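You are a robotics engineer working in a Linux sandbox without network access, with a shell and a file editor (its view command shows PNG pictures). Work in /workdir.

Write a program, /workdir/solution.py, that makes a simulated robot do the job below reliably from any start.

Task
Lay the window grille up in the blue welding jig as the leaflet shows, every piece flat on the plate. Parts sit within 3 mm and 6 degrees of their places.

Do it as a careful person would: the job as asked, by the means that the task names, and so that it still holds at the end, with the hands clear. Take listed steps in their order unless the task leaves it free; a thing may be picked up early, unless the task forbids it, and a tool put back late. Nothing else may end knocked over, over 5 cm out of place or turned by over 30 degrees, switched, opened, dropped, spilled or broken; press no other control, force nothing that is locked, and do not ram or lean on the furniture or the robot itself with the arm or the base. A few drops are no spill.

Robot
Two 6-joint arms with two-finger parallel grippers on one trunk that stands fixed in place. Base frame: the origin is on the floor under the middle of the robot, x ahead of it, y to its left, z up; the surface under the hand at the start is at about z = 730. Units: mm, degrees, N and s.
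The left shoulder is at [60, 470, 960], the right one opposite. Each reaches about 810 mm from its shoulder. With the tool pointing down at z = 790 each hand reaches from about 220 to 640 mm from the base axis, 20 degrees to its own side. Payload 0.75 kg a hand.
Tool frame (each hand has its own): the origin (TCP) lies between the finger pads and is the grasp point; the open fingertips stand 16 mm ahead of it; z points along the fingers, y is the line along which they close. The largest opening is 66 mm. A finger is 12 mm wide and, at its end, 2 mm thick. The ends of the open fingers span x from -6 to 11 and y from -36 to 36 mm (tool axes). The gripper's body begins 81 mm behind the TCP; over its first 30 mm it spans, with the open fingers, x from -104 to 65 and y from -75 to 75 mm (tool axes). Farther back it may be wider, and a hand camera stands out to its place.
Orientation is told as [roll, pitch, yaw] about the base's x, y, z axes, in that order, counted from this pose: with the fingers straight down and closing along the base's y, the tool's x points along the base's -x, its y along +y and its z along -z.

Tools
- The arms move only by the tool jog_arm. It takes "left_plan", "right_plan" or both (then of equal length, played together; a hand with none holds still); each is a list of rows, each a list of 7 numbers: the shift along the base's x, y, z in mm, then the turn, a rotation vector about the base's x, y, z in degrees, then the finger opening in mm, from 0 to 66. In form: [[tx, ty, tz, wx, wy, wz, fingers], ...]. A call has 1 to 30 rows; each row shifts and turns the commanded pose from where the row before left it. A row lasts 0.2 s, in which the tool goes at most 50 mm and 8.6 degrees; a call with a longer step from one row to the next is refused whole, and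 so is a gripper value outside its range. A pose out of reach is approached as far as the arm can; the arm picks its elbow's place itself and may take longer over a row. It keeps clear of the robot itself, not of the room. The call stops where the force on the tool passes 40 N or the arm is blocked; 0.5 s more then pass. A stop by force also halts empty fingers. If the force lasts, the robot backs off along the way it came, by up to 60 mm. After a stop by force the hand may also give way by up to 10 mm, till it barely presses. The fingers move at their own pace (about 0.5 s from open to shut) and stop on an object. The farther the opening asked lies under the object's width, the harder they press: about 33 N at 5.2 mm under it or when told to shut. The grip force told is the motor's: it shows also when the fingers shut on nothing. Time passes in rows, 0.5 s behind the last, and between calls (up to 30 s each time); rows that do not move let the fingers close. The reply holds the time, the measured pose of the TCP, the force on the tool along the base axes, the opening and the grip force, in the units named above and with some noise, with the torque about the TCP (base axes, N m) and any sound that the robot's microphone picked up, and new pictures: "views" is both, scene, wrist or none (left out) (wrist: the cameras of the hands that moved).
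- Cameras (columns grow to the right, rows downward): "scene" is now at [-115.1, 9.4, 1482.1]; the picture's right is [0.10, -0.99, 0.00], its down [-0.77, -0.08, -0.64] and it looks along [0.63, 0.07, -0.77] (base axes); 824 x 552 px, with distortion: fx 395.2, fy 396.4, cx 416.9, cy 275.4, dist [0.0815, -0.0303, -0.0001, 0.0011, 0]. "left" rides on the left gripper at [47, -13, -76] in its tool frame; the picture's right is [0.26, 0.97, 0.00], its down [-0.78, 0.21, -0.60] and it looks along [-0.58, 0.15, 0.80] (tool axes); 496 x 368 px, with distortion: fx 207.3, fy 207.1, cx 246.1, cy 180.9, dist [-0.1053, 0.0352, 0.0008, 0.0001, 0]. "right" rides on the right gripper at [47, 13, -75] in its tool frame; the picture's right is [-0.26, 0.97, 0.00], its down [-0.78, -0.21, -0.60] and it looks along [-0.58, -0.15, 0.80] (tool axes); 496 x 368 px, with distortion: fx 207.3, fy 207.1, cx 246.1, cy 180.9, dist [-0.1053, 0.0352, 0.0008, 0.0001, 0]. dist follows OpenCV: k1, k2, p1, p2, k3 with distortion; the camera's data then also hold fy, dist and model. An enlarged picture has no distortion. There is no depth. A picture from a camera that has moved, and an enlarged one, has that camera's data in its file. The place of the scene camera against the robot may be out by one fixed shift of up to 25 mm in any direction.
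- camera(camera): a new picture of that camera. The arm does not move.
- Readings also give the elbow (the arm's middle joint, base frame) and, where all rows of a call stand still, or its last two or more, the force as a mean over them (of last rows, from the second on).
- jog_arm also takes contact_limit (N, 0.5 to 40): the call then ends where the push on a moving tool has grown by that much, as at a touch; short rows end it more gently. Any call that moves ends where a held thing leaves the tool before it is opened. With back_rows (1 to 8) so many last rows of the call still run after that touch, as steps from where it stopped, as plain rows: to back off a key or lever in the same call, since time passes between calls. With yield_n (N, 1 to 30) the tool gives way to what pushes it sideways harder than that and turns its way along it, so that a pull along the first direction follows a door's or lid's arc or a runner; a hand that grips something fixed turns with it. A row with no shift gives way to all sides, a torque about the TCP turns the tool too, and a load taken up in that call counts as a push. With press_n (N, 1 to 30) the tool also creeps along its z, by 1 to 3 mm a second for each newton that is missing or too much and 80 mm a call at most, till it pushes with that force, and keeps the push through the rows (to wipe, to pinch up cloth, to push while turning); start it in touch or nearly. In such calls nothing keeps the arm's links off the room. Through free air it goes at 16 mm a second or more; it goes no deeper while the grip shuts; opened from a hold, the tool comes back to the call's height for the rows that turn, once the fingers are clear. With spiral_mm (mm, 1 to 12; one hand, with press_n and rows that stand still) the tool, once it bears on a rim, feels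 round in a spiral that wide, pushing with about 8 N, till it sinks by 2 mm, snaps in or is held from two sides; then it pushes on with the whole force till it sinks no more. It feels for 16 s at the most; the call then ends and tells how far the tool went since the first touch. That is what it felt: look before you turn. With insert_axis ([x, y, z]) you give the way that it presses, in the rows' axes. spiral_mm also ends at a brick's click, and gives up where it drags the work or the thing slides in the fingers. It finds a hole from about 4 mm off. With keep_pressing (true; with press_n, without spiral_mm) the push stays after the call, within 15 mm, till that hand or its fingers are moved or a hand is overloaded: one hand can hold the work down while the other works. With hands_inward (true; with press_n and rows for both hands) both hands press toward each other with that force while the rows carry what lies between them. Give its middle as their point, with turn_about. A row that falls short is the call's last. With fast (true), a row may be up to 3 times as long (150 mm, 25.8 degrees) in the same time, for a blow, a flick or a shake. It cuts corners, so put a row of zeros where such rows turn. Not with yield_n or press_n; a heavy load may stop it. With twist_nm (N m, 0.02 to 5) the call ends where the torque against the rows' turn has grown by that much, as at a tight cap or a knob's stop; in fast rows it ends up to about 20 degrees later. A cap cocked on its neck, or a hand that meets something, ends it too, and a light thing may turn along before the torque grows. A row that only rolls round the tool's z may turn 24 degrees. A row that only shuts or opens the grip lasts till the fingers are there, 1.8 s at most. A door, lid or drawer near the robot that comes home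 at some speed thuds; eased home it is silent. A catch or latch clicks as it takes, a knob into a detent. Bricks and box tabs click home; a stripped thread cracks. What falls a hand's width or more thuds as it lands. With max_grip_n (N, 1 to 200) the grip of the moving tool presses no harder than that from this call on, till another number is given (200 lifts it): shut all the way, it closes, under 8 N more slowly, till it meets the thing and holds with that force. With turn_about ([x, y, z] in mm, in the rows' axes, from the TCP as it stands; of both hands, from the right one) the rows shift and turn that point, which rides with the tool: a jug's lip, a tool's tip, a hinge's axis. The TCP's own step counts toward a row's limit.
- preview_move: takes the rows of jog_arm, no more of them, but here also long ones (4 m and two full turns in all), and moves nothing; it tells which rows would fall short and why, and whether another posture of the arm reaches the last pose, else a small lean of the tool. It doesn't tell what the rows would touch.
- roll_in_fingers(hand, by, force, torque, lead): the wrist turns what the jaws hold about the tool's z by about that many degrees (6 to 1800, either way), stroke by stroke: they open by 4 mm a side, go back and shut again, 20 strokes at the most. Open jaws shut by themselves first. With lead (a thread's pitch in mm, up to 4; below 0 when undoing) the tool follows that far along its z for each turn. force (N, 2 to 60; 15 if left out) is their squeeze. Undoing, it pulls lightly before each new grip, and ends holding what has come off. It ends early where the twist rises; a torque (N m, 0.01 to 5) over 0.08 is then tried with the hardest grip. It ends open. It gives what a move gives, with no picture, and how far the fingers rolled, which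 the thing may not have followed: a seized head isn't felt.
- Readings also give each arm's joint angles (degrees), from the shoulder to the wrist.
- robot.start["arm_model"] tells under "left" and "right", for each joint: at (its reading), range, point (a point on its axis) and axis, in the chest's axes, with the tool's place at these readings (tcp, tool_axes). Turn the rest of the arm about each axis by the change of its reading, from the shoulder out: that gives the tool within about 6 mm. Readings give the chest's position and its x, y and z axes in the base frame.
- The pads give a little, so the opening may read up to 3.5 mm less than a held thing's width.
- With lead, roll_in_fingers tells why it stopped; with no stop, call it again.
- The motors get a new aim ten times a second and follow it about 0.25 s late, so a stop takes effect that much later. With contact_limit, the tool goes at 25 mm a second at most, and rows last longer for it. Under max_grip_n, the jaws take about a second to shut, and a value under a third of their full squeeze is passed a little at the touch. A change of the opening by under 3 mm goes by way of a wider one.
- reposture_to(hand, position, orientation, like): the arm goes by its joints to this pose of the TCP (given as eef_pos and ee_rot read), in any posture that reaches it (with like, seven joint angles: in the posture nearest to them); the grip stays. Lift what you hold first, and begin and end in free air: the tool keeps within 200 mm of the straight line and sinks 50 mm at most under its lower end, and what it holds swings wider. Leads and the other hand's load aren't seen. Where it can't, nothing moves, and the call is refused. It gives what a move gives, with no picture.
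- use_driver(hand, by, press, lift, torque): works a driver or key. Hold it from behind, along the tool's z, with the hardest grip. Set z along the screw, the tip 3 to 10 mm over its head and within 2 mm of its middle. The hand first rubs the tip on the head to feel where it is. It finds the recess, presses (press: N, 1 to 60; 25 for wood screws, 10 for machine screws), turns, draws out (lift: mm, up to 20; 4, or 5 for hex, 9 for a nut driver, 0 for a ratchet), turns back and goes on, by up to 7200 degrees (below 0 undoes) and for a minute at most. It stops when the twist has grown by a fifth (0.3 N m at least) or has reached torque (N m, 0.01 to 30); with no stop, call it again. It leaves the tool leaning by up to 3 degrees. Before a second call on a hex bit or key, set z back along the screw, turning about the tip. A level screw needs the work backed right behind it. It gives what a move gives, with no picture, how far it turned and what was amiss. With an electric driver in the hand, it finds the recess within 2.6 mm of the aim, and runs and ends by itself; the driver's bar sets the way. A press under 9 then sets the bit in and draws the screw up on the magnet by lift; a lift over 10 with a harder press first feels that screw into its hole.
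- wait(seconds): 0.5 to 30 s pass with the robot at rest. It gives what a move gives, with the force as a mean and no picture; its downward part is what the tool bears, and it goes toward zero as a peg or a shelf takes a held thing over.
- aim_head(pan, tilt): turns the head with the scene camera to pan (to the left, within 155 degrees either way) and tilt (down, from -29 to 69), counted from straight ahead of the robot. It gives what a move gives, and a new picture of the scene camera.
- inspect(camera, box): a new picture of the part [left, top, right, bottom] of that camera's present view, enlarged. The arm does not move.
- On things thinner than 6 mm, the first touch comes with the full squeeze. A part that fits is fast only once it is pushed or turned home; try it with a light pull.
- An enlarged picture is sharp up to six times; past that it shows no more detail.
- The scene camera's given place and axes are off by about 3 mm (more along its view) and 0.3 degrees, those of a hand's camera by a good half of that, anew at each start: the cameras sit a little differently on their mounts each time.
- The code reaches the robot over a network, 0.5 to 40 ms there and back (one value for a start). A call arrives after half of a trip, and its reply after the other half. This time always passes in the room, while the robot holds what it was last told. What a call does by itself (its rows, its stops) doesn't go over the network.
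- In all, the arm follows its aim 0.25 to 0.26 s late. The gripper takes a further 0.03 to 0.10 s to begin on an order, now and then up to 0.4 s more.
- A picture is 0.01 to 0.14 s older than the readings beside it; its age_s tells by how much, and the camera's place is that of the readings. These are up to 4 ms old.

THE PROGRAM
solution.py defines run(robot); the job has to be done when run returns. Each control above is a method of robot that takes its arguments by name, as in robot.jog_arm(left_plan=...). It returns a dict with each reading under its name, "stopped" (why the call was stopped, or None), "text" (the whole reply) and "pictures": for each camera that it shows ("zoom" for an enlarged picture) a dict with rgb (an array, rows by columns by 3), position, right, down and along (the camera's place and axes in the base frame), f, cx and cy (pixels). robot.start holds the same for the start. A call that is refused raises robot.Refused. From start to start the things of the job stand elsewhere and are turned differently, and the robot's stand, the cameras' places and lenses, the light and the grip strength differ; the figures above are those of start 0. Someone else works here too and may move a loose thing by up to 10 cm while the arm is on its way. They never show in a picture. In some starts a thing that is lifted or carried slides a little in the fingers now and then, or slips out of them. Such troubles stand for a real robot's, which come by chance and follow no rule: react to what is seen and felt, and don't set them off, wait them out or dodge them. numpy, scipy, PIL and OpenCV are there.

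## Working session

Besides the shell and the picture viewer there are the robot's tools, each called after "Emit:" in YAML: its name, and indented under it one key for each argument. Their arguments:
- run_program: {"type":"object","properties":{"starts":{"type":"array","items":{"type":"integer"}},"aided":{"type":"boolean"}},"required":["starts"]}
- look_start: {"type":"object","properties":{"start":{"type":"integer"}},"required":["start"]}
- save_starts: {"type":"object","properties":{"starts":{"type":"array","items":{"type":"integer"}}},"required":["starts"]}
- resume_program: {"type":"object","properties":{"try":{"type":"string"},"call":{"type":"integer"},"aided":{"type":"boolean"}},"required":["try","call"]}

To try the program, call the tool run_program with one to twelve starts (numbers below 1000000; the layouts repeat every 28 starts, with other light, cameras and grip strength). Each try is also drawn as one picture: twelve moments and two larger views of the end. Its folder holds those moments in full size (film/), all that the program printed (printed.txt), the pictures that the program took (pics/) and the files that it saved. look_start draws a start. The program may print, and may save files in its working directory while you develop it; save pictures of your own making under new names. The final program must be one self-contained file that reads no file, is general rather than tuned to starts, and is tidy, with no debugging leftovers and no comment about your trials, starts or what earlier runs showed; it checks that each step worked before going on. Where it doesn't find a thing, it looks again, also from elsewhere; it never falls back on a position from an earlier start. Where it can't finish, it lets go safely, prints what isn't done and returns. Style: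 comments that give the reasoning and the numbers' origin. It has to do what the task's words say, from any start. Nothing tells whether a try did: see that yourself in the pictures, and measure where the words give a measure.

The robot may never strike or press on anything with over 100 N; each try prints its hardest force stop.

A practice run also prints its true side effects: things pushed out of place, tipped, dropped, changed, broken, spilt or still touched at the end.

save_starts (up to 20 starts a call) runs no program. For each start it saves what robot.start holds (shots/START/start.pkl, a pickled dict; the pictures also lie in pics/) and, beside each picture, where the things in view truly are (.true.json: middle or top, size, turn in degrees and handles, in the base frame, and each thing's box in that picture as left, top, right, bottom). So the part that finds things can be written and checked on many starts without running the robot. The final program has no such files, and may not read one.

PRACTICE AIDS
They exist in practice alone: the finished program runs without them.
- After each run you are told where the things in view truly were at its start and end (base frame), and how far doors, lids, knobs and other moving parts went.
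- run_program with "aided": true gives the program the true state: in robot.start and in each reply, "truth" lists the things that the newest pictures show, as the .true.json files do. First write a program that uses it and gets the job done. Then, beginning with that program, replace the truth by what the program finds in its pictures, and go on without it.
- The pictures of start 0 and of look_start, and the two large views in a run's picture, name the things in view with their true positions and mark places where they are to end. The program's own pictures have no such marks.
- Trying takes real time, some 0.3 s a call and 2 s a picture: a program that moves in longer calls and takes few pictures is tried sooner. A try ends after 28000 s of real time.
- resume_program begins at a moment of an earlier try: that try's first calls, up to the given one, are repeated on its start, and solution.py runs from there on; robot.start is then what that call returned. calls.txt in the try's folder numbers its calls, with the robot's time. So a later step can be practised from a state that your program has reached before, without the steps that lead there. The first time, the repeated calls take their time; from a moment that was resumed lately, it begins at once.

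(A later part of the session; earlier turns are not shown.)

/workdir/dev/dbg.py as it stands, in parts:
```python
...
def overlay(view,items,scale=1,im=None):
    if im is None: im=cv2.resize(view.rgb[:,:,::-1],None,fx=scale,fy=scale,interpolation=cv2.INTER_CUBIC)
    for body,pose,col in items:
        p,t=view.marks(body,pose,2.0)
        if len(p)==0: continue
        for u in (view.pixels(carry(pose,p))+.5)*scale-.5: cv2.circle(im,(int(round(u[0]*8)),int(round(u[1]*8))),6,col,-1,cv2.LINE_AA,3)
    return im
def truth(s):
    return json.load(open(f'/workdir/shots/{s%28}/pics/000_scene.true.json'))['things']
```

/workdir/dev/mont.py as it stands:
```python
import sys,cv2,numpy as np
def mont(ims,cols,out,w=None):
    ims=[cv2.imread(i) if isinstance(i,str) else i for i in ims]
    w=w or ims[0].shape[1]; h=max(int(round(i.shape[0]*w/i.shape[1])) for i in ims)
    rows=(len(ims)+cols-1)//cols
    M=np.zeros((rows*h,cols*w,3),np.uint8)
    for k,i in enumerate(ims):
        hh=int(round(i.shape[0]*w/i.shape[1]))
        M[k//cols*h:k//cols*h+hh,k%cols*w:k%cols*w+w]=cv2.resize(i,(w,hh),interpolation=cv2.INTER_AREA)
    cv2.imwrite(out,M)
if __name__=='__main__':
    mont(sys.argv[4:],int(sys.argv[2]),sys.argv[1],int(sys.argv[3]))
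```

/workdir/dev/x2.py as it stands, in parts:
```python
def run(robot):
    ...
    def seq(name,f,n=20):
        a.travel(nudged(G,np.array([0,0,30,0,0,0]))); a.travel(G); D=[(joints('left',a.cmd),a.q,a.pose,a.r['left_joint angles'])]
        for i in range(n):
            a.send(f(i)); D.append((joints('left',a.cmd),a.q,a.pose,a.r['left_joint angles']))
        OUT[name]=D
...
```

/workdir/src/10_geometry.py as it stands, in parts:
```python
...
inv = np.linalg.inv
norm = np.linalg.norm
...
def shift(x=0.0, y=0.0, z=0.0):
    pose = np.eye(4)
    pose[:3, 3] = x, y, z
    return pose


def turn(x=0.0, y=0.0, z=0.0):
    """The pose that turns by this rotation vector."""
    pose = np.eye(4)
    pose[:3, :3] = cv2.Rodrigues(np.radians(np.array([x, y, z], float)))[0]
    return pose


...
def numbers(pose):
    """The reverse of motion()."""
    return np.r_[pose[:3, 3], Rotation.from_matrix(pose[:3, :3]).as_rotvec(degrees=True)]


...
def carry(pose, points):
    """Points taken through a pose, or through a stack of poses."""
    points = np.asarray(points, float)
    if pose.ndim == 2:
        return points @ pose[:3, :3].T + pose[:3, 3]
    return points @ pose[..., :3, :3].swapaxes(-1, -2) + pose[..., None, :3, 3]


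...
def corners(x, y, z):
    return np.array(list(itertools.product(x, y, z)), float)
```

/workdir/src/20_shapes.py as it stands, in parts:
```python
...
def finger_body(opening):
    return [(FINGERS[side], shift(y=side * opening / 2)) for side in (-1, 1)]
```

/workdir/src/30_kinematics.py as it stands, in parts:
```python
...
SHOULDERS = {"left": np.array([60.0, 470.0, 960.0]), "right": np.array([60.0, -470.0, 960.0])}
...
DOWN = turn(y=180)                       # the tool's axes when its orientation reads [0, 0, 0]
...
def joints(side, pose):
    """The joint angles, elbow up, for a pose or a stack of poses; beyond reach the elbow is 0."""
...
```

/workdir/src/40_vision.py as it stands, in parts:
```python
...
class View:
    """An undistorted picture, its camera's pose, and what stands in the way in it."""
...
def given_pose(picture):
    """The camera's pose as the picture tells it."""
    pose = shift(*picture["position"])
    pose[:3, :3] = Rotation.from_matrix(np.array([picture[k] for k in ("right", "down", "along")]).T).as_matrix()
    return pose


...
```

```bash
cd /workdir; cat src/45_finding.py; cat dev/go.sh dev/dbg.py dev/t1.py
```

```text
# ----------------------------------------------------------------------------------------------
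# Finding the jig, the board and the parts with no guess to start from.
# ----------------------------------------------------------------------------------------------

LYING = spread((3, 3, 0.3), (0.2, 0.2, 2))            # doubt of a part that lies flat on a known level
LEANING = spread((3, 3, 2), 3)


def within_reach(points):
    """The arms reach 810 mm; what lies beyond, like the leaflet's drawings, is no part of the job."""
    return np.min([norm(points[:, :2] - shoulder[:2], axis=1) for shoulder in SHOULDERS.values()], 0) < 810


def levelled(pose, z):
    return shift(pose[0, 3], pose[1, 3], z) @ turn(z=heading(pose))


def flat_poses(x, y, z, yaw):
    poses = np.tile(np.eye(4), (len(x), 1, 1))
    poses[:, :3, :3] = about(2, yaw)
    poses[:, 0, 3], poses[:, 1, 3], poses[:, 2, 3] = x, y, z
    return poses


def rough_jig(view, z):
    """The jig from its blue plate. Its apparent size tells its height if z is only roughly known."""
    log = cv2.GaussianBlur(np.log(view.rgb.astype(np.float32) + 14), (0, 0), 2)
    blue = log[..., 2] - log[..., 0]
    # Halfway between the bluest hundredth of the picture and its greyer parts, whatever the cast.
    mask = blue > np.percentile(blue, [75, 99]).mean()
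    count, labels, stats, _ = cv2.connectedComponentsWithStats(mask.astype(np.uint8))
    if count < 2:
        return None
    pixels = np.argwhere(labels == 1 + np.argmax(stats[1:, cv2.CC_STAT_AREA]))[:, ::-1]
    outline = cv2.convexHull(pixels.astype(np.float32))[:, 0]
    for _ in range(3):
        (x, y), (a, b), angle = cv2.minAreaRect(view.at_height(outline, z)[:, :2].astype(np.float32))
        # The plate's near face shows below its top and adds some 9 mm.
        z = view.pose[2, 3] - (view.pose[2, 3] - z) * (290 + 250 + 9) / (a + b)
    return shift(x + 4, y, z) @ turn(z=angle + 90 * (b > a))


def guesses(view, body, rest, lying, count, region=None):
    """Likely poses of a body, best first, with their scores.

    Each guess puts a random point of the body's top outline on a random edge pixel, turned to
    run along that edge. lying is how the body is turned over, and rest(poses) lays a stack of
    level poses down on whatever is under them.
    """
    strength, angle = view.ridges()
    rows, columns = np.nonzero(strength > 0.55)
    pixels, angle = np.c_[columns, rows].astype(float), angle[rows, columns]
    if region is not None:
        inside = region(pixels)
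        pixels, angle = pixels[inside], angle[inside]
    if len(pixels) == 0:
        return np.zeros((0, 4, 4)), np.zeros(0)
    pick = RANDOM.integers(len(pixels), size=count)
    pixels, run = pixels[pick], np.c_[-np.sin(angle[pick]), np.cos(angle[pick])]
    edges = body[0][0].edges[:, :2] @ lying[:3, :3].T
    edges = edges[edges[..., 2].min(1) > edges[..., 2].max() - 0.1]
    lengths = norm(edges[:, 1] - edges[:, 0], axis=1)
    edges = edges[RANDOM.choice(len(edges), count, p=lengths / lengths.sum())]
    along = edges[:, 1] - edges[:, 0]
    anchor = edges[:, 0] + along * RANDOM.random((count, 1))
    yaw = 180 * RANDOM.integers(2, size=count) - np.degrees(np.arctan2(along[:, 1], along[:, 0]))
    height, middle = rest(np.eye(4)[None])[0, 2, 3], None
    for _ in range(3):
        spot = view.at_height(pixels, height)
        if middle is None:
            way = view.at_height(pixels + run, height) - spot
            yaw = yaw + np.degrees(np.arctan2(way[:, 1], way[:, 0]))
            middle = spot - (about(2, yaw) @ anchor[..., None])[..., 0]
        else:
            middle = middle + spot - reached
        poses = rest(flat_poses(middle[:, 0], middle[:, 1], 0, yaw))
        reached = carry(poses, anchor[:, None])[:, 0]
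        height = reached[:, 2]
    poses = poses @ lying
    # What shows of the body depends on the side it is seen from, so guesses are scored in groups.
    eye = carry(inv(poses), view.pose[None, :3, 3])[:, 0]
    group = np.rint(unit(eye) * 2.5) @ [1, 7, 49]
    scores = np.zeros(count)
    spacing = max(shape.radius for shape, _ in body) / 8 + 2.5
    for key in np.unique(group):
        members = np.flatnonzero(group == key)
        typical = members[np.argmin(norm(view.pixels(poses[members, :3, 3]) - view.size / 2, axis=1))]
        points, tangents = view.marks(body, poses[typical], spacing)
        if len(points) > 8:
            scores[members] = view.match(points, tangents, poses[members], 5)
    order = np.argsort(-scores)
    return poses[order], scores[order]


def distinct(poses, count, apart):
    """The first poses of a stack that lie apart by so much along and across themselves."""
    chosen = []
    while len(poses) and len(chosen) < count:
        chosen.append(poses[0])
        offset = poses[:, :3, 3] - poses[0, :3, 3]
        along = offset @ poses[0, :3, 0]
        poses = poses[(abs(along) > apart[0]) | (norm(offset, axis=1) ** 2 - along ** 2 > apart[1] ** 2)]
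    return chosen


def resting(board, points):
    """Lays level poses of a part down: on the board, on the table, or leaning on the board's edge."""
    foot = points[ConvexHull(points[:, :2]).vertices] * [1, 1, 0]
    foot = foot[::max(1, len(foot) // 12)]

    def rest(poses):
        local = inv(board) @ poses
        local[:, 2, 3] = 10
        middle = local[:, :2, 3]
        axis = np.argmax(abs(middle) - BOARD_HALF, axis=1)
        out = np.eye(3)[axis] * np.sign(middle[np.arange(len(axis)), axis])[:, None]
        beyond = (carry(local, foot) * out[:, None]).sum(-1) - BOARD_HALF[axis, None]
        on_table = beyond.min(1) > 0
        # Tipped, a part's middle swings outward, so it stays tipped even from 4 mm inside the edge.
        tipped = ~on_table & (beyond.mean(1) > RANDOM.uniform(-4, 0, len(axis))) & (beyond.max(1) > 18)
        angle = tipped * np.arcsin(SLAB / np.maximum(beyond.max(1), 18))
        hinge = np.tile(np.eye(4), (len(axis), 1, 1))
        hinge[:, :3, :3] = Rotation.from_rotvec(np.cross([0, 0, 1], out) * angle[:, None]).as_matrix()
        edge = out * BOARD_HALF[axis, None]
        hinge[:, :3, 3] = edge - (hinge[:, :3, :3] @ edge[..., None])[..., 0]
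        local[:, 2, 3] -= SLAB * on_table
        return board @ hinge @ local
    return rest


def overlap(first, first_pose, second, second_pose):
    """Whether two parts would be in each other's room, by more than the errors of seeing."""
    hulls = [cv2.convexHull(carry(pose, kind.shape.points)[:, :2].astype(np.float32))
             for kind, pose in ((first, first_pose), (second, second_pose))]
    return (abs(first_pose[2, 3] - second_pose[2, 3]) < 15
            and cv2.intersectConvexConvex(*hulls)[0] > 0.22 * min(map(cv2.contourArea, hulls)))


def worth(fit):
    """Edge found counts for a sighting and edge missed against it, so a part beats a piece of itself."""
    return (fit.support - 0.45) * fit.seen


def sightings(view, kind, board, region):
    """Fits of one kind of part wherever it might lie on the board or the table."""
    fits = []
    for lying in [np.eye(4)] + [turn(x=90), turn(x=-90)] * kind.is_mitred:
        rest = resting(board, carry(lying, kind.shape.points))
        poses, scores = guesses(view, kind.body, rest, lying, 25000 if kind.is_round else 60000, region)
        poses = poses[(scores > 0.42) & within_reach(poses[:, :3, 3])]
        level = abs(poses[:, 2, :3]).max(1) > 0.9999
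        # Near the board's edge a level and a leaning guess can look alike, so both get their chance.
        for some, count, doubt in ((poses[level], 10, LYING), (poses[~level], 5, LEANING)):
            for pose in distinct(some, count, (max(kind.shape.radius * 0.7, 14), 14)):
                fits.append(Fit(kind.body, pose, doubt, [view]))
    return fits


def find_parts(view, board, wanted, region):
    """The best set of sightings that do not overlap, with no more of each kind than wanted."""
    options = [(kind, fit) for kind in KINDS if wanted[kind] for fit in sightings(view, kind, board, region)
               if fit.support > 0.52]
    found = []
    global OPTIONS; OPTIONS = options
    for kind, fit in sorted(options, key=lambda option: -worth(option[1])):
        if (sum(other is kind for other, _ in found) < wanted[kind]
                and not any(overlap(kind, fit.pose, other, seen.pose) for other, seen in found)):
            found.append((kind, fit))
    return found


def find_bench(view, table_z):
    """The jig and the board. Also sets the view's camera level, which its given pose is not quite."""
    guess = rough_jig(view, table_z + 2 * SLAB)
    if guess is None:
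        return None
    fits = [Fit(JIG, guess @ turn(z=angle), spread((5, 5, 8), (0.4, 0.4, 1.5)), [view]) for angle in (0, 90)]
    fit = max(fits, key=lambda fit: fit.support)
    if fit.support < 0.5:
        return None
    jig = fit.pose
    poses, _ = guesses(view, BOARD, lambda poses: shift(z=jig[2, 3] - SLAB) @ poses, np.eye(4), 30000)
    poses = poses[(abs(carry(inv(poses), jig[None, :3, 3])[:, 0, :2]) < BOARD_HALF).all(1)]
    fits = [Fit(BOARD, pose, spread((4, 4, 2), (0.3, 0.3, 0.7)), [view]) for pose in distinct(poses, 5, (12, 8))]
    if not fits or max(map(worth, fits)) < 100:
        return None
    board = max(fits, key=worth).pose
    for _ in range(2):
        # Jig and board as one body span most of the picture and fix the camera's tilt and height well.
        jig, board = levelled(jig, jig[2, 3]), levelled(board, jig[2, 3] - SLAB)
        both = Fit(JIG + placed(BOARD, inv(jig) @ board), jig, spread(4, 0.4), [view], search=False).pose
        view.pose = levelled(both, both[2, 3]) @ inv(both) @ view.pose
        board = levelled(levelled(both, 0) @ inv(jig) @ board, both[2, 3] - SLAB)
        flat = spread((2, 2, 0.01), (0.01, 0.01, 0.3))
        jig = Fit(JIG, levelled(both, both[2, 3]), flat, [view], search=False).pose
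        board = Fit(BOARD, board, flat, [view], search=False).pose
    return jig, board
#!/bin/bash
# usage: go.sh test.py args : runs a test with all src modules loaded
t=$1; shift; cat /workdir/src/[0-9]*.py /workdir/dev/dbg.py $t > /tmp/_go_$$.py; PYTHONPATH=$PYTHONPATH:/workdir/dev python3 /tmp/_go_$$.py "$@"; rm /tmp/_go_$$.py
import json,pickle,time,sys,glob,os
np.set_printoptions(suppress=True,precision=2,linewidth=200,floatmode='fixed',sign=' ')
def overlay(view,items,scale=1,im=None):
    if im is None: im=cv2.resize(view.rgb[:,:,::-1],None,fx=scale,fy=scale,interpolation=cv2.INTER_CUBIC)
    for body,pose,col in items:
        p,t=view.marks(body,pose,2.0)
        if len(p)==0: continue
        for u in (view.pixels(carry(pose,p))+.5)*scale-.5: cv2.circle(im,(int(round(u[0]*8)),int(round(u[1]*8))),6,col,-1,cv2.LINE_AA,3)
    return im
def truth(s):
    return json.load(open(f'/workdir/shots/{s%28}/pics/000_scene.true.json'))['things']
for s in map(int,sys.argv[1:]):
    L=pickle.load(open(f'/workdir/runs/009_start{s}/log.pkl','rb'))
    ps=[r['pictures']['zoom'] for n,k,c,r in L if n=='inspect' and k['camera']=='scene']
    t0=time.time(); P=stitched(ps); v=View(P,given_pose(P))
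    jig,board=find_bench(v,730); t1=time.time()
    tr=truth(s); tj=[t for t in tr if t['name']=='welding jig'][0]
    off=jig[:3,3]-tj['centre']
    print(s,'jig',numbers(jig),'off',off,'board',numbers(board),'cam',gap(given_pose(P),v.pose))
    def region(px):
        p=carry(inv(jig),v.at_height(px,jig[2,3])); w=v.at_height(px,jig[2,3])
        return ((abs(p[:,0])>150)|(abs(p[:,1])>130))&(w[:,0]>220)&(w[:,0]<830)&(abs(w[:,1])<640)
    v.mute(BOARD,board); v.mute(JIG,jig); v.mute_bare()
    F=find_parts(v,board,{k:k.count for k in KINDS},region); print('time',t1-t0,time.time()-t1,len(F))
    for k,f in F:
        c=[t for t in tr if t['name']==k.name]; t=min(c,key=lambda t:norm(f.pose[:3,3]-off-t['centre']))
        riv=max([worth(g) for k2,g in OPTIONS if overlap(k,f.pose,k2,g.pose) and (k2 is not k or norm(g.pose[:3,3]-f.pose[:3,3])>5 or abs(tilt(g.pose)-tilt(f.pose))>20 or (k.is_mitred and g.pose[:3,1]@f.pose[:3,1]<.5))]+[0])
        print('  %-10s'%k.name[:10],(f.pose[:3,3]-off-t['centre']).round(0).astype(int),'t%.0f/%.0f s%.2f w%.0f r%.0f'%(tilt(f.pose),t['tilt'],f.support,worth(f),riv),end='\n' if F.index((k,f))%2 else '   ')
    print('  free rivals',[(k.name[:8],round(g.support,2),int(worth(g))) for k,g in sorted(OPTIONS,key=lambda o:-worth(o[1])) if not any(overlap(k,g.pose,k2,f.pose) for k2,f in F)][:4])
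    cv2.imwrite(f'/tmp/o{s}.png',overlay(v,[(JIG,jig,(0,255,0)),(BOARD,board,(255,0,0))]+[(k.body,f.pose,(0,0,255)) for k,f in F]))
    if s==5:
        from mont import mont
        O=overlay(v,[(k.body,f.pose,(0,0,255)) for k,f in F],4); R=overlay(v,[],4); out=[]
        for k,f in F:
            if not k.is_tube and len(out)<12 and (k is SQUARE or f.support<.71):
                u=(v.pixels(f.pose[:3,3])*4).astype(int); sl=np.s_[max(u[1]-240,0):u[1]+240,u[0]-260:u[0]+260]; out+=[R[sl],O[sl]]
        mont(out,4,'/tmp/m.png',480)
```

```bash
cd /workdir; cat dev/x4.py; cat dev/e5.py
```

```text
import pickle
LOG=[]
BAND=np.array([.3,.8,.4,.15,.15,.2])
class Arm:
    def __init__(s,robot,side):
        s.robot=robot; s.side=side; s.read(robot.start); s.opening=66.
        s.cmd=shift(*s.pose[:3,3])@DOWN
        s.sag=np.array([0,-.45,-.25,0,-1.,0])
    def read(s,r):
        s.pose=np.eye(4); s.pose[:3,:3]=Rotation.from_euler('xyz',r[s.side+'_ee_rot'],degrees=True).as_matrix()@DOWN[:3,:3]
        s.pose[:3,3]=r[s.side+'_eef_pos']; s.q=joints(s.side,s.pose); s.r=r
    def send(s,poses,hold=0,tag=None):
        rows=[]
        for T in poses:
            g=gap(s.cmd,T); n=int(max(1,np.ceil(max(norm(g[:3])/45,norm(g[3:])/8))))
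            g=np.r_[np.round(g[:3]/n,1),np.round(g[3:]/n,2)]
            for i in range(n): rows.append([*g,s.opening]); s.cmd=nudged(s.cmd,g)
        rows+=[[0]*6+[s.opening]]*hold
        q0=s.q
        for i in range(0,len(rows),30):
            r=s.robot.jog_arm(**{s.side+'_plan':rows[i:i+30]},views='none')
        s.read(r); lag=joints(s.side,s.cmd)-s.q
        moved=s.q-q0
        s.sag+=np.where(abs(moved)>.15,.5,0)*(lag-np.sign(moved)*BAND-s.sag)
        s.sag=np.clip(s.sag,lag-BAND*1.3,lag+BAND*1.3)
        LOG.append((tag,joints(s.side,s.cmd),s.q,s.pose,r['time'],s.sag.copy()))
    def travel(s,*Ts):
        q=[s.q]+[joints(s.side,T) for T in Ts]; P=[]
        for a,b in zip(q,q[1:]):
            n=int(np.ceil(abs(b-a).max()/4)); P+=list(np.linspace(a,b,n+1)[1:]+s.sag+np.clip((b-a)/2,-BAND,BAND))
        s.send(list(forward(s.side,np.array(P))),hold=1)
    def servo(s,G,mode,n=5):
        out=[]
        for i in range(n+1):
            e=gap(s.pose,G); out.append(e)
            if i==n: break
            if norm(e[:2])<.5 and abs(e[2])<1 and norm(e[3:])<1: out+=[e]*(n-i); break
            J=jacobian(s.side,s.q); aim=joints(s.side,s.cmd)
            if mode==0: s.send([nudged(s.cmd,np.r_[e[:3]*[1,1,abs(e[2])>.7],0,0,0])],tag=mode)
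            elif mode==1:
                Ji=inv(J)[:,:3]
                def res(t):
                    off=aim+Ji@t-s.sag-s.q
                    dq=off-np.clip(off,-BAND*.8,BAND*.8)-(off0-np.clip(off0,-BAND*.8,BAND*.8))*0
                    return np.r_[(J[:3]@dq-e[:3])*[1,1,.5],.02*t]
                off0=aim-s.sag-s.q
                t=min((least_squares(res,t0) for t0 in(e[:3],e[:3]+np.sign(e[:3])*[4,4,0],e[:3]+np.sign(e[:3])*[4,4,12])),key=lambda r:r.cost).x
                s.send([nudged(s.cmd,np.r_[t,0,0,0])],tag=mode)
            else:
                dq=np.linalg.solve(J,e); dq[3:]*=abs(dq[3:])>.7
                W=np.array([1,1,.5]); best=None
                for use in itertools.product((0,1),repeat=4):
                    idx=[j for j,u in zip((0,1,2,4),use) if u and not(j==4 and dq[4])]
                    d=dq.copy(); d[:3]=0; r=(e[:3]-J[:3]@d)*W
                    if idx:
                        A=J[:3,idx]*W[:,None]; d[idx]+=np.linalg.solve(A.T@A+.5*np.eye(len(idx)),A.T@r); r=(e[:3]-J[:3]@d)*W
                    c=r@r+.15*len(idx)+.5*d@d
                    if best is None or c<best[0]: best=(c,d)
                d=best[1]; k=.75 if mode==2 else .4
                s.send([forward(s.side,s.q+s.sag+np.where(d,d+np.sign(d)*BAND*(.8 if mode==2 else 1),(aim-s.q-s.sag)*k))],tag=mode)
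        return out
def run(robot):
    a=Arm(robot,'left')
    np.set_printoptions(suppress=True,precision=2,linewidth=220,floatmode='fixed',sign=' ')
    for mode in(0,1,2,3):
        rs=np.random.RandomState(1); E=[]
        for k in range(10):
            G=shift(rs.uniform(350,480),rs.uniform(70,200),810)@turn(z=-rs.uniform(0,90))@DOWN
            a.travel(shift(z=40)@G,G); E.append(a.servo(G,mode))
        E=np.array(E); print(mode,'xy',np.sqrt((E[...,:2]**2).sum(-1).mean(0)),'z',np.sqrt((E[...,2]**2).mean(0)),'rot',np.sqrt((E[...,3:]**2).sum(-1).mean(0)))
        print('   last xy',norm(E[:,-1,:2],axis=1))
    pickle.dump(LOG,open('log.pkl','wb'))
def pproj(p,X):
    d=np.asarray(X,float)-p['position']; z=d@p['along']
    x,y=d@p['right']/z,d@p['down']/z
    k1,k2,p1,p2,k3=p['dist']; r2=np.minimum(x*x+y*y,2.5); s=1+r2*(k1+r2*k2)
    return np.c_[p['cx']+p['f']*x*s,p['cy']+p['fy']*y*s]
def okq(q): return q[2]>25 and q[1]<77 and abs(q[3])<80 and 15<q[4]<118 and abs(q[5])<150
def run(robot):
    b=Rb(robot); rs=np.random.RandomState(int(abs(robot.start['left_eef_pos'][0])*10))
    for h in b.cmd: b.cmd[h][1]=R0.copy()
    def park():
        pl={h+'_plan':b.rows(h,[300,s*520,1050],R0,66,20) for h,s in(('left',1),('right',-1))}
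        b.call('jog_arm',views='none',**pl)
    park()
    p=b.call('aim_head',pan=0,tilt=50)['pictures']['scene']
    u=pproj(p,[[x,y,740] for x in(230,830) for y in(-630,590)]); lo,hi=u.min(0),u.max(0)
    w=(hi[0]-lo[0])/2.8; hh=w*552/824
    for j in range(2):
        for i in range(3):
            x0=lo[0]+(hi[0]-lo[0]-w)*i/2; y0=lo[1]+(hi[1]-lo[1]-hh)*j
            b.call('inspect',camera='scene',box=[int(x0),int(y0),int(x0+w),int(y0+hh)])
    if NCAL:
      for h,s in(('left',1),('right',-1)):
        n=0
        while n<NCAL:
            P=np.array([rs.uniform(300,600),s*rs.uniform(0,420),rs.uniform(840,960)])
            yaw=np.degrees(np.arctan2(-P[1],620-P[0]))+rs.uniform(-35,35)
            R=tool(yaw,rs.uniform(-25,25),rs.uniform(-15,15))
            if not okq(ik(h,P,R)) or np.linalg.norm(P[:2]-[578,0])>330 or abs(yaw)>125: continue
            ax=R@np.array([-.58,.15*s,.8]); cam=P+R@np.array([47,-13*s,-76]); d=np.array([578,0,754])-cam
            if d@ax/np.linalg.norm(d)<.88: continue
            n+=1
            b.move(h,P,R,hold=1)
            b.call('inspect',camera=h,box=[70,0,426,264])
        park()
    dump()
```

View /workdir/start0/pics/000_scene.png

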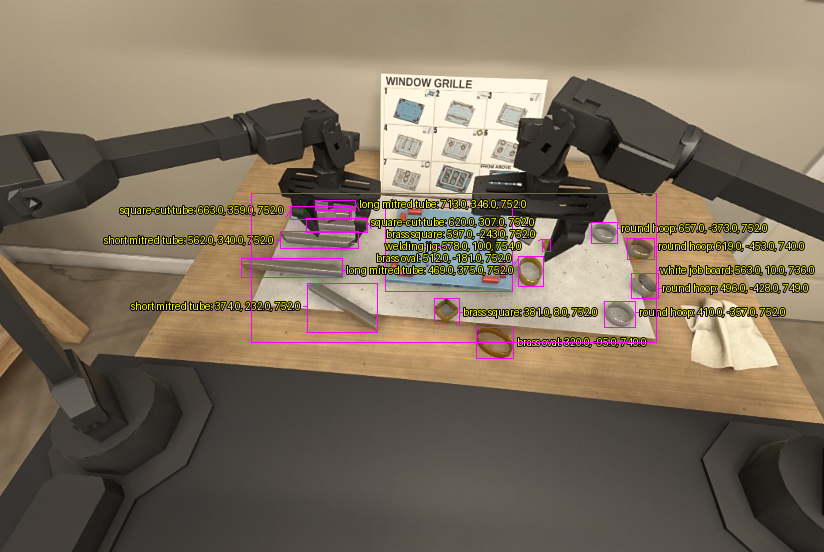

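```bash
cd /workdir; cat > dev/t3.py <<'EOF'
S=pickle.load(open('/workdir/shots/0/start.pkl','rb'))
m=S['arm_model']['left']
print(m.keys() if isinstance(m,dict) else type(m))
for j in m['joints'] if 'joints' in m else m: print(j)
print(joints('left',shift(*S['left_eef_pos'])@DOWN))
for s in range(28):
    tr=truth(s); row=[]
    for t in tr:
        k=[k for k in KINDS if k.name==t['name']]
        if not k: continue
        k=k[0]; c=np.array(t['centre']); sd='left' if c[1]>0 else 'right'
        d=c[:2]-SHOULDERS[sd][:2]; r=norm(d)
        rel=(t['yaw']-np.degrees(np.arctan2(d[1],d[0]))+90)%180-90
        if r>600: row.append('%s%d/%d'%(['L','S','B','q','h','o'][KINDS.index(k)],r,abs(rel)))
    print(s,len(tr),' '.join(row))
print([t for t in truth(0)][:3])
EOF
dev/go.sh dev/t3.py
```

```text
dict_keys(['at', 'range', 'point', 'axis', 'slides', 'tcp', 'tool_axes'])
at
range
point
axis
slides
tcp
tool_axes
[-41.03  20.48  80.79   0.00  78.72 -41.03]
0 16 L664/87 B613/78 h604/76
1 16 L663/67 B618/64 h652/18
2 16 L634/75 B703/61 h682/85 o613/22
3 16 L623/79 h689/21
4 16 L667/66 B718/67 h713/79 o635/83
5 16 L705/75 h706/50 o620/50
6 16 L691/42 h602/54 o689/8
7 16 L729/22 h656/87 o648/56
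8 16 L607/81 L672/84 h641/4 q638/22
9 16 L606/83 h703/71
10 16 L683/62 q690/21 q672/43
11 16 L675/80 h673/72
12 16 L642/89 q621/87 o720/60
13 16 L648/70 o667/10
14 16 L666/74 h724/71 q697/52
15 16 L634/75 B714/65 h713/88
16 16 B710/58 h626/24
17 16 L634/75 B692/81 h694/70 o602/7
18 16 L661/70 h728/41 q610/78
19 16 L636/67 h669/56 o722/83
20 16 L634/75 B711/65 h659/27
21 16 B725/54 h601/2 o647/83
22 16 L649/63 B690/89 h694/46
23 16 L696/79 B610/87 h677/39 o672/6
24 16 L682/64 B618/64 h666/80
25 16 L661/65 h616/42 o701/73
26 16 L659/86 h701/8 h661/64
27 16 L634/75 B678/81 h671/53 o612/8
[{'name': 'welding jig', 'centre': [578.0, 10.0, 754.0], 'size': [290.0, 250.0, 24.0], 'yaw': -90.0, 'tilt': 0, 'foot_top_z': [742.0, 766.0], 'box': [385, 207, 512, 291]}, {'name': 'long mitred tube', 'centre': [713.0, 346.0, 752.0], 'size': [238.0, 20.0, 20.0], 'yaw': -98.0, 'tilt': 0, 'foot_top_z': [742.0, 762.0], 'box': [315, 200, 355, 210]}, {'name': 'long mitred tube', 'centre': [469.0, 375.0, 752.0], 'size': [238.0, 20.0, 20.0], 'yaw': 89.0, 'tilt': 0, 'foot_top_z': [742.0, 762.0], 'box': [241, 258, 342, 277]}]
```

```bash
cd /workdir; cat > dev/t3.py <<'EOF'
S=pickle.load(open('/workdir/shots/0/start.pkl','rb'))
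m=S['arm_model']['left']
for k in ('at','range'): print(k,m[k])
print(S['left_joint angles'])
from mont import mont
out=[]
for s in range(28):
    im=np.full((330,700,3),200,np.uint8)
    def px(p): p=np.atleast_2d(p); return np.c_[350-p[:,1]/2,(860-p[:,0])/2].round().astype(np.int32)
    for t in sorted(truth(s),key=lambda t:-(t.get('size') or [0])[0]):
        if not t.get('size'): continue
        T=shift(*t['centre'])@turn(z=t['yaw']); a,b,_=np.array(t['size'])/2
        k=[k for k in KINDS if k.name==t['name']]
        pts=k[0].shape.points if k else corners((-a,a),(-b,b),[0])
        col={'welding jig':(200,120,60),'white job board':(255,255,255)}.get(t['name']) or [(0,0,0),(0,0,200),(0,150,0),(0,150,200),(100,100,100),(200,0,200)][KINDS.index(k[0])]
        cv2.fillConvexPoly(im,cv2.convexHull(px(carry(T,pts))),col)
    for sh in SHOULDERS.values():
        for r in (595,720): cv2.circle(im,tuple(px(sh)[0].tolist()),r//2,(120,120,120),1)
    cv2.putText(im,str(s),(5,25),0,.9,(0,0,0),2)
    out.append(im)
mont(out,4,'/tmp/m.png',490)
EOF
dev/go.sh dev/t3.py
```

```text
at [41.0, 10.13, 0.0, 90.82, 0.05, 80.31, 40.8]
range [[-175.0, 175.0], [-104.0, 70.0], [0.0, 0.0], [2.0, 178.0], [-175.0, 175.0], [-105.0, 126.0], [-175.0, 175.0]]
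[41.0, 10.1, 0.0, 90.8, 0.1, 80.3, 40.8]
```

View /tmp/m.png

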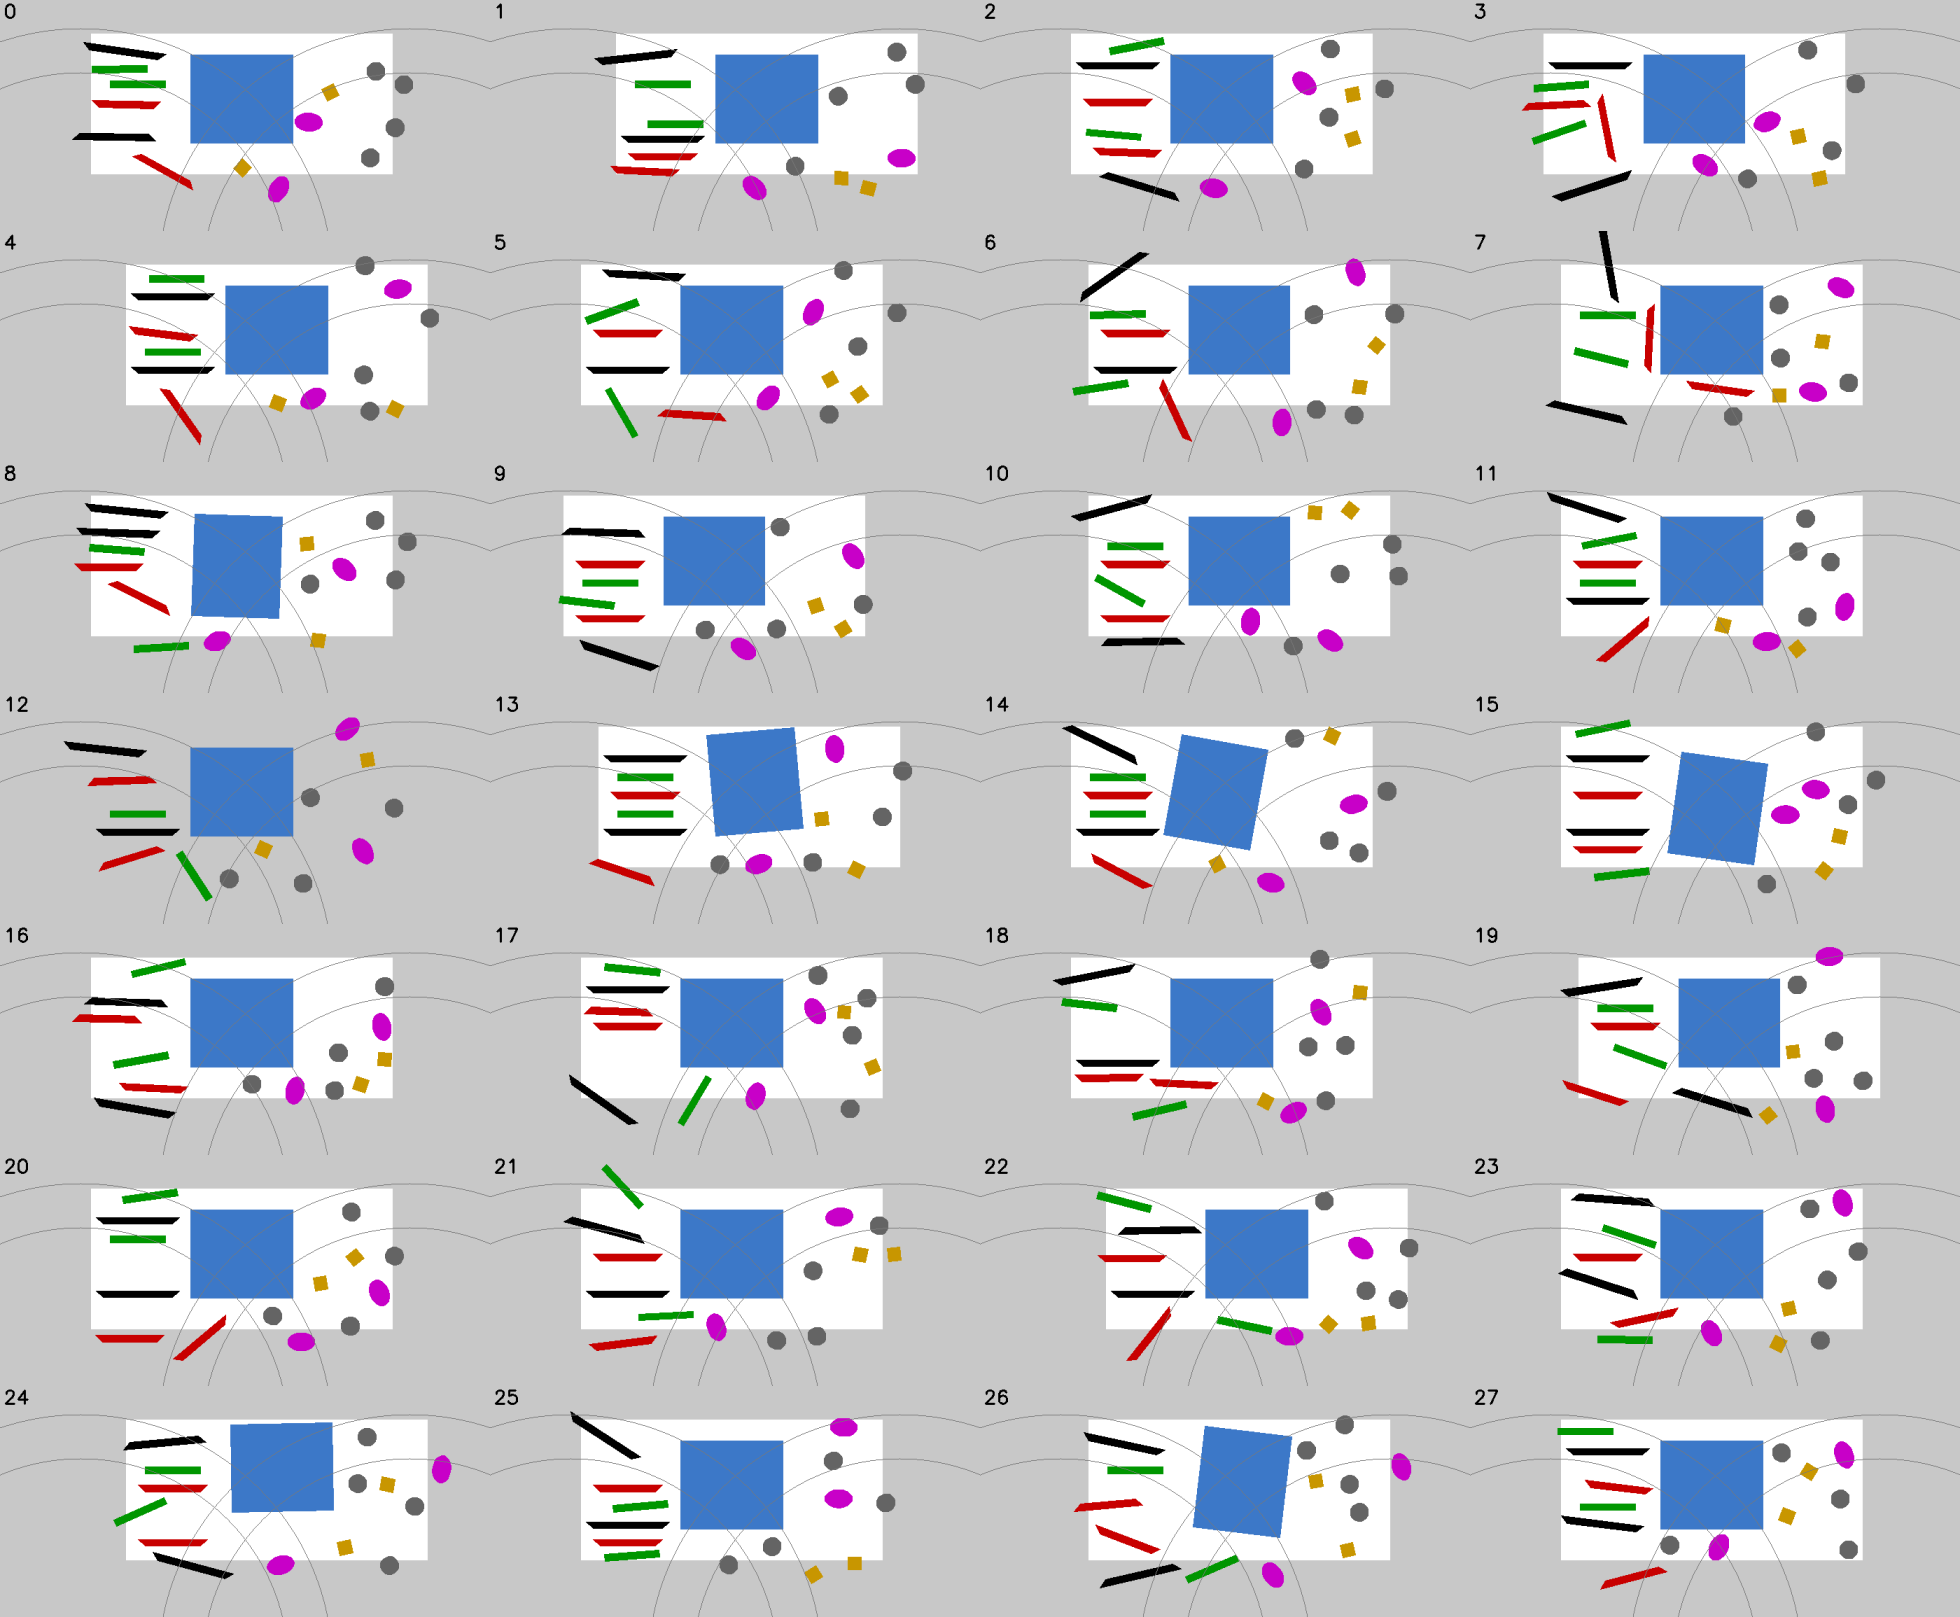

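```bash
cd /workdir; cat dev/mont.py; cat dev/e6.py | head -40; cat > dev/t4.py <<'EOF'
from mont import mont
out=[]
for s in (0,2,5,8):
    L=pickle.load(open(f'/workdir/runs/009_start{s}/log.pkl','rb'))
    S=pickle.load(open(f'/workdir/shots/{s}/start.pkl','rb'))
    for side in ('left','right'):
        tool=np.eye(4); tool[:3,:3]=Rotation.from_euler('xyz',S[side+'_ee_rot'],degrees=True).as_matrix()@DOWN[:3,:3]; tool[:3,3]=S[side+'_eef_pos']
        mount=inv(tool)@given_pose(S['pictures'][side])
        print(s,side,numbers(mount))
        ps=[r['pictures']['zoom'] for n,k,c,r in L if n=='inspect' and k['camera']==side]
        v=View(ps[3],mount)
        if s in(0,5): out.append(overlay(v,[(finger_body(66),np.eye(4),(0,0,255))],2))
print(L[1][3].keys(), ps[0]['position'],ps[0]['right'],ps[0]['f'])
mont(out,2,'/tmp/m.png',990)
EOF
dev/go.sh dev/t4.py
```

```text
import sys,cv2,numpy as np
def mont(ims,cols,out,w=None):
    ims=[cv2.imread(i) if isinstance(i,str) else i for i in ims]
    w=w or ims[0].shape[1]; h=max(int(round(i.shape[0]*w/i.shape[1])) for i in ims)
    rows=(len(ims)+cols-1)//cols
    M=np.zeros((rows*h,cols*w,3),np.uint8)
    for k,i in enumerate(ims):
        hh=int(round(i.shape[0]*w/i.shape[1]))
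        M[k//cols*h:k//cols*h+hh,k%cols*w:k%cols*w+w]=cv2.resize(i,(w,hh),interpolation=cv2.INTER_AREA)
    cv2.imwrite(out,M)
if __name__=='__main__':
    mont(sys.argv[4:],int(sys.argv[2]),sys.argv[1],int(sys.argv[3]))
def pproj(p,X):
    d=np.asarray(X,float)-p['position']; z=d@p['along']
    x,y=d@p['right']/z,d@p['down']/z
    k1,k2,p1,p2,k3=p['dist']; r2=np.minimum(x*x+y*y,2.5); s=1+r2*(k1+r2*k2)
    return np.c_[p['cx']+p['f']*x*s,p['cy']+p['fy']*y*s]
def run(robot):
    b=Rb(robot)
    for h in b.cmd: b.cmd[h][1]=R0.copy()
    b.move('right',[300,-520,1050],R0)
    p=b.call('aim_head',pan=0,tilt=45)['pictures']['scene']
    P=np.array([470,230,830.])
    b.move('left',P,tool(-30,0),hold=2)
    for g in(66,44,22,0):
        b.move('left',g=g,hold=3)
        b.call('inspect',camera='left',box=[0,0,496,368])
        b.call('inspect',camera='left',box=[150,70,350,218])
    P=np.array([420,20,1000.])
    for R in(tool(0,-35),tool(-90,0,40),tool(-90,0,0),tool(0,40)):
        if R[2,2]>-.8 and R[0,2]<0: P=np.array([300,100,1000.])
        else: P=np.array([420,50,1000.])
        b.move('left',P,R,g=30,hold=2); b.show('left')
        u=pproj(p,[P-R[:,2]*70])[0]
        b.call('inspect',camera='scene',box=[int(u[0]-130),int(u[1]-87),int(u[0]+130),int(u[1]+87)])
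    dump()
0 left [ 46.67 -14.02 -76.18 -31.11 -24.02  72.42]
0 right [ 47.52  12.43 -75.33 -25.69 -33.50 100.75]
2 left [ 48.46 -12.44 -75.81 -31.00 -23.90  72.43]
2 right [ 46.87  12.78 -75.34 -25.57 -33.36 100.72]
5 left [ 49.05 -13.64 -76.39 -30.97 -23.99  72.48]
5 right [ 47.67  12.98 -75.24 -25.52 -33.42 100.78]
8 left [ 47.84 -14.54 -76.17 -31.23 -23.99  72.47]
8 right [ 47.85  12.82 -75.27 -25.69 -33.44 100.87]
dict_keys(['stopped', 'text', 'time', 'left_eef_pos', 'left_ee_rot', 'left_wrist_force', 'left_wrist_torque', 'left_gripper_width', 'left_grip_force', 'left_joint angles', 'left_elbow', 'right_eef_pos', 'right_ee_rot', 'right_wrist_force', 'right_wrist_torque', 'right_gripper_width', 'right_grip_force', 'right_joint angles', 'right_elbow', 'chest position', 'chest axes', 'head pan, tilt', 'pictures']) [ 527.30 -290.70  943.70] [-0.81  0.58  0.03] 266.4
```

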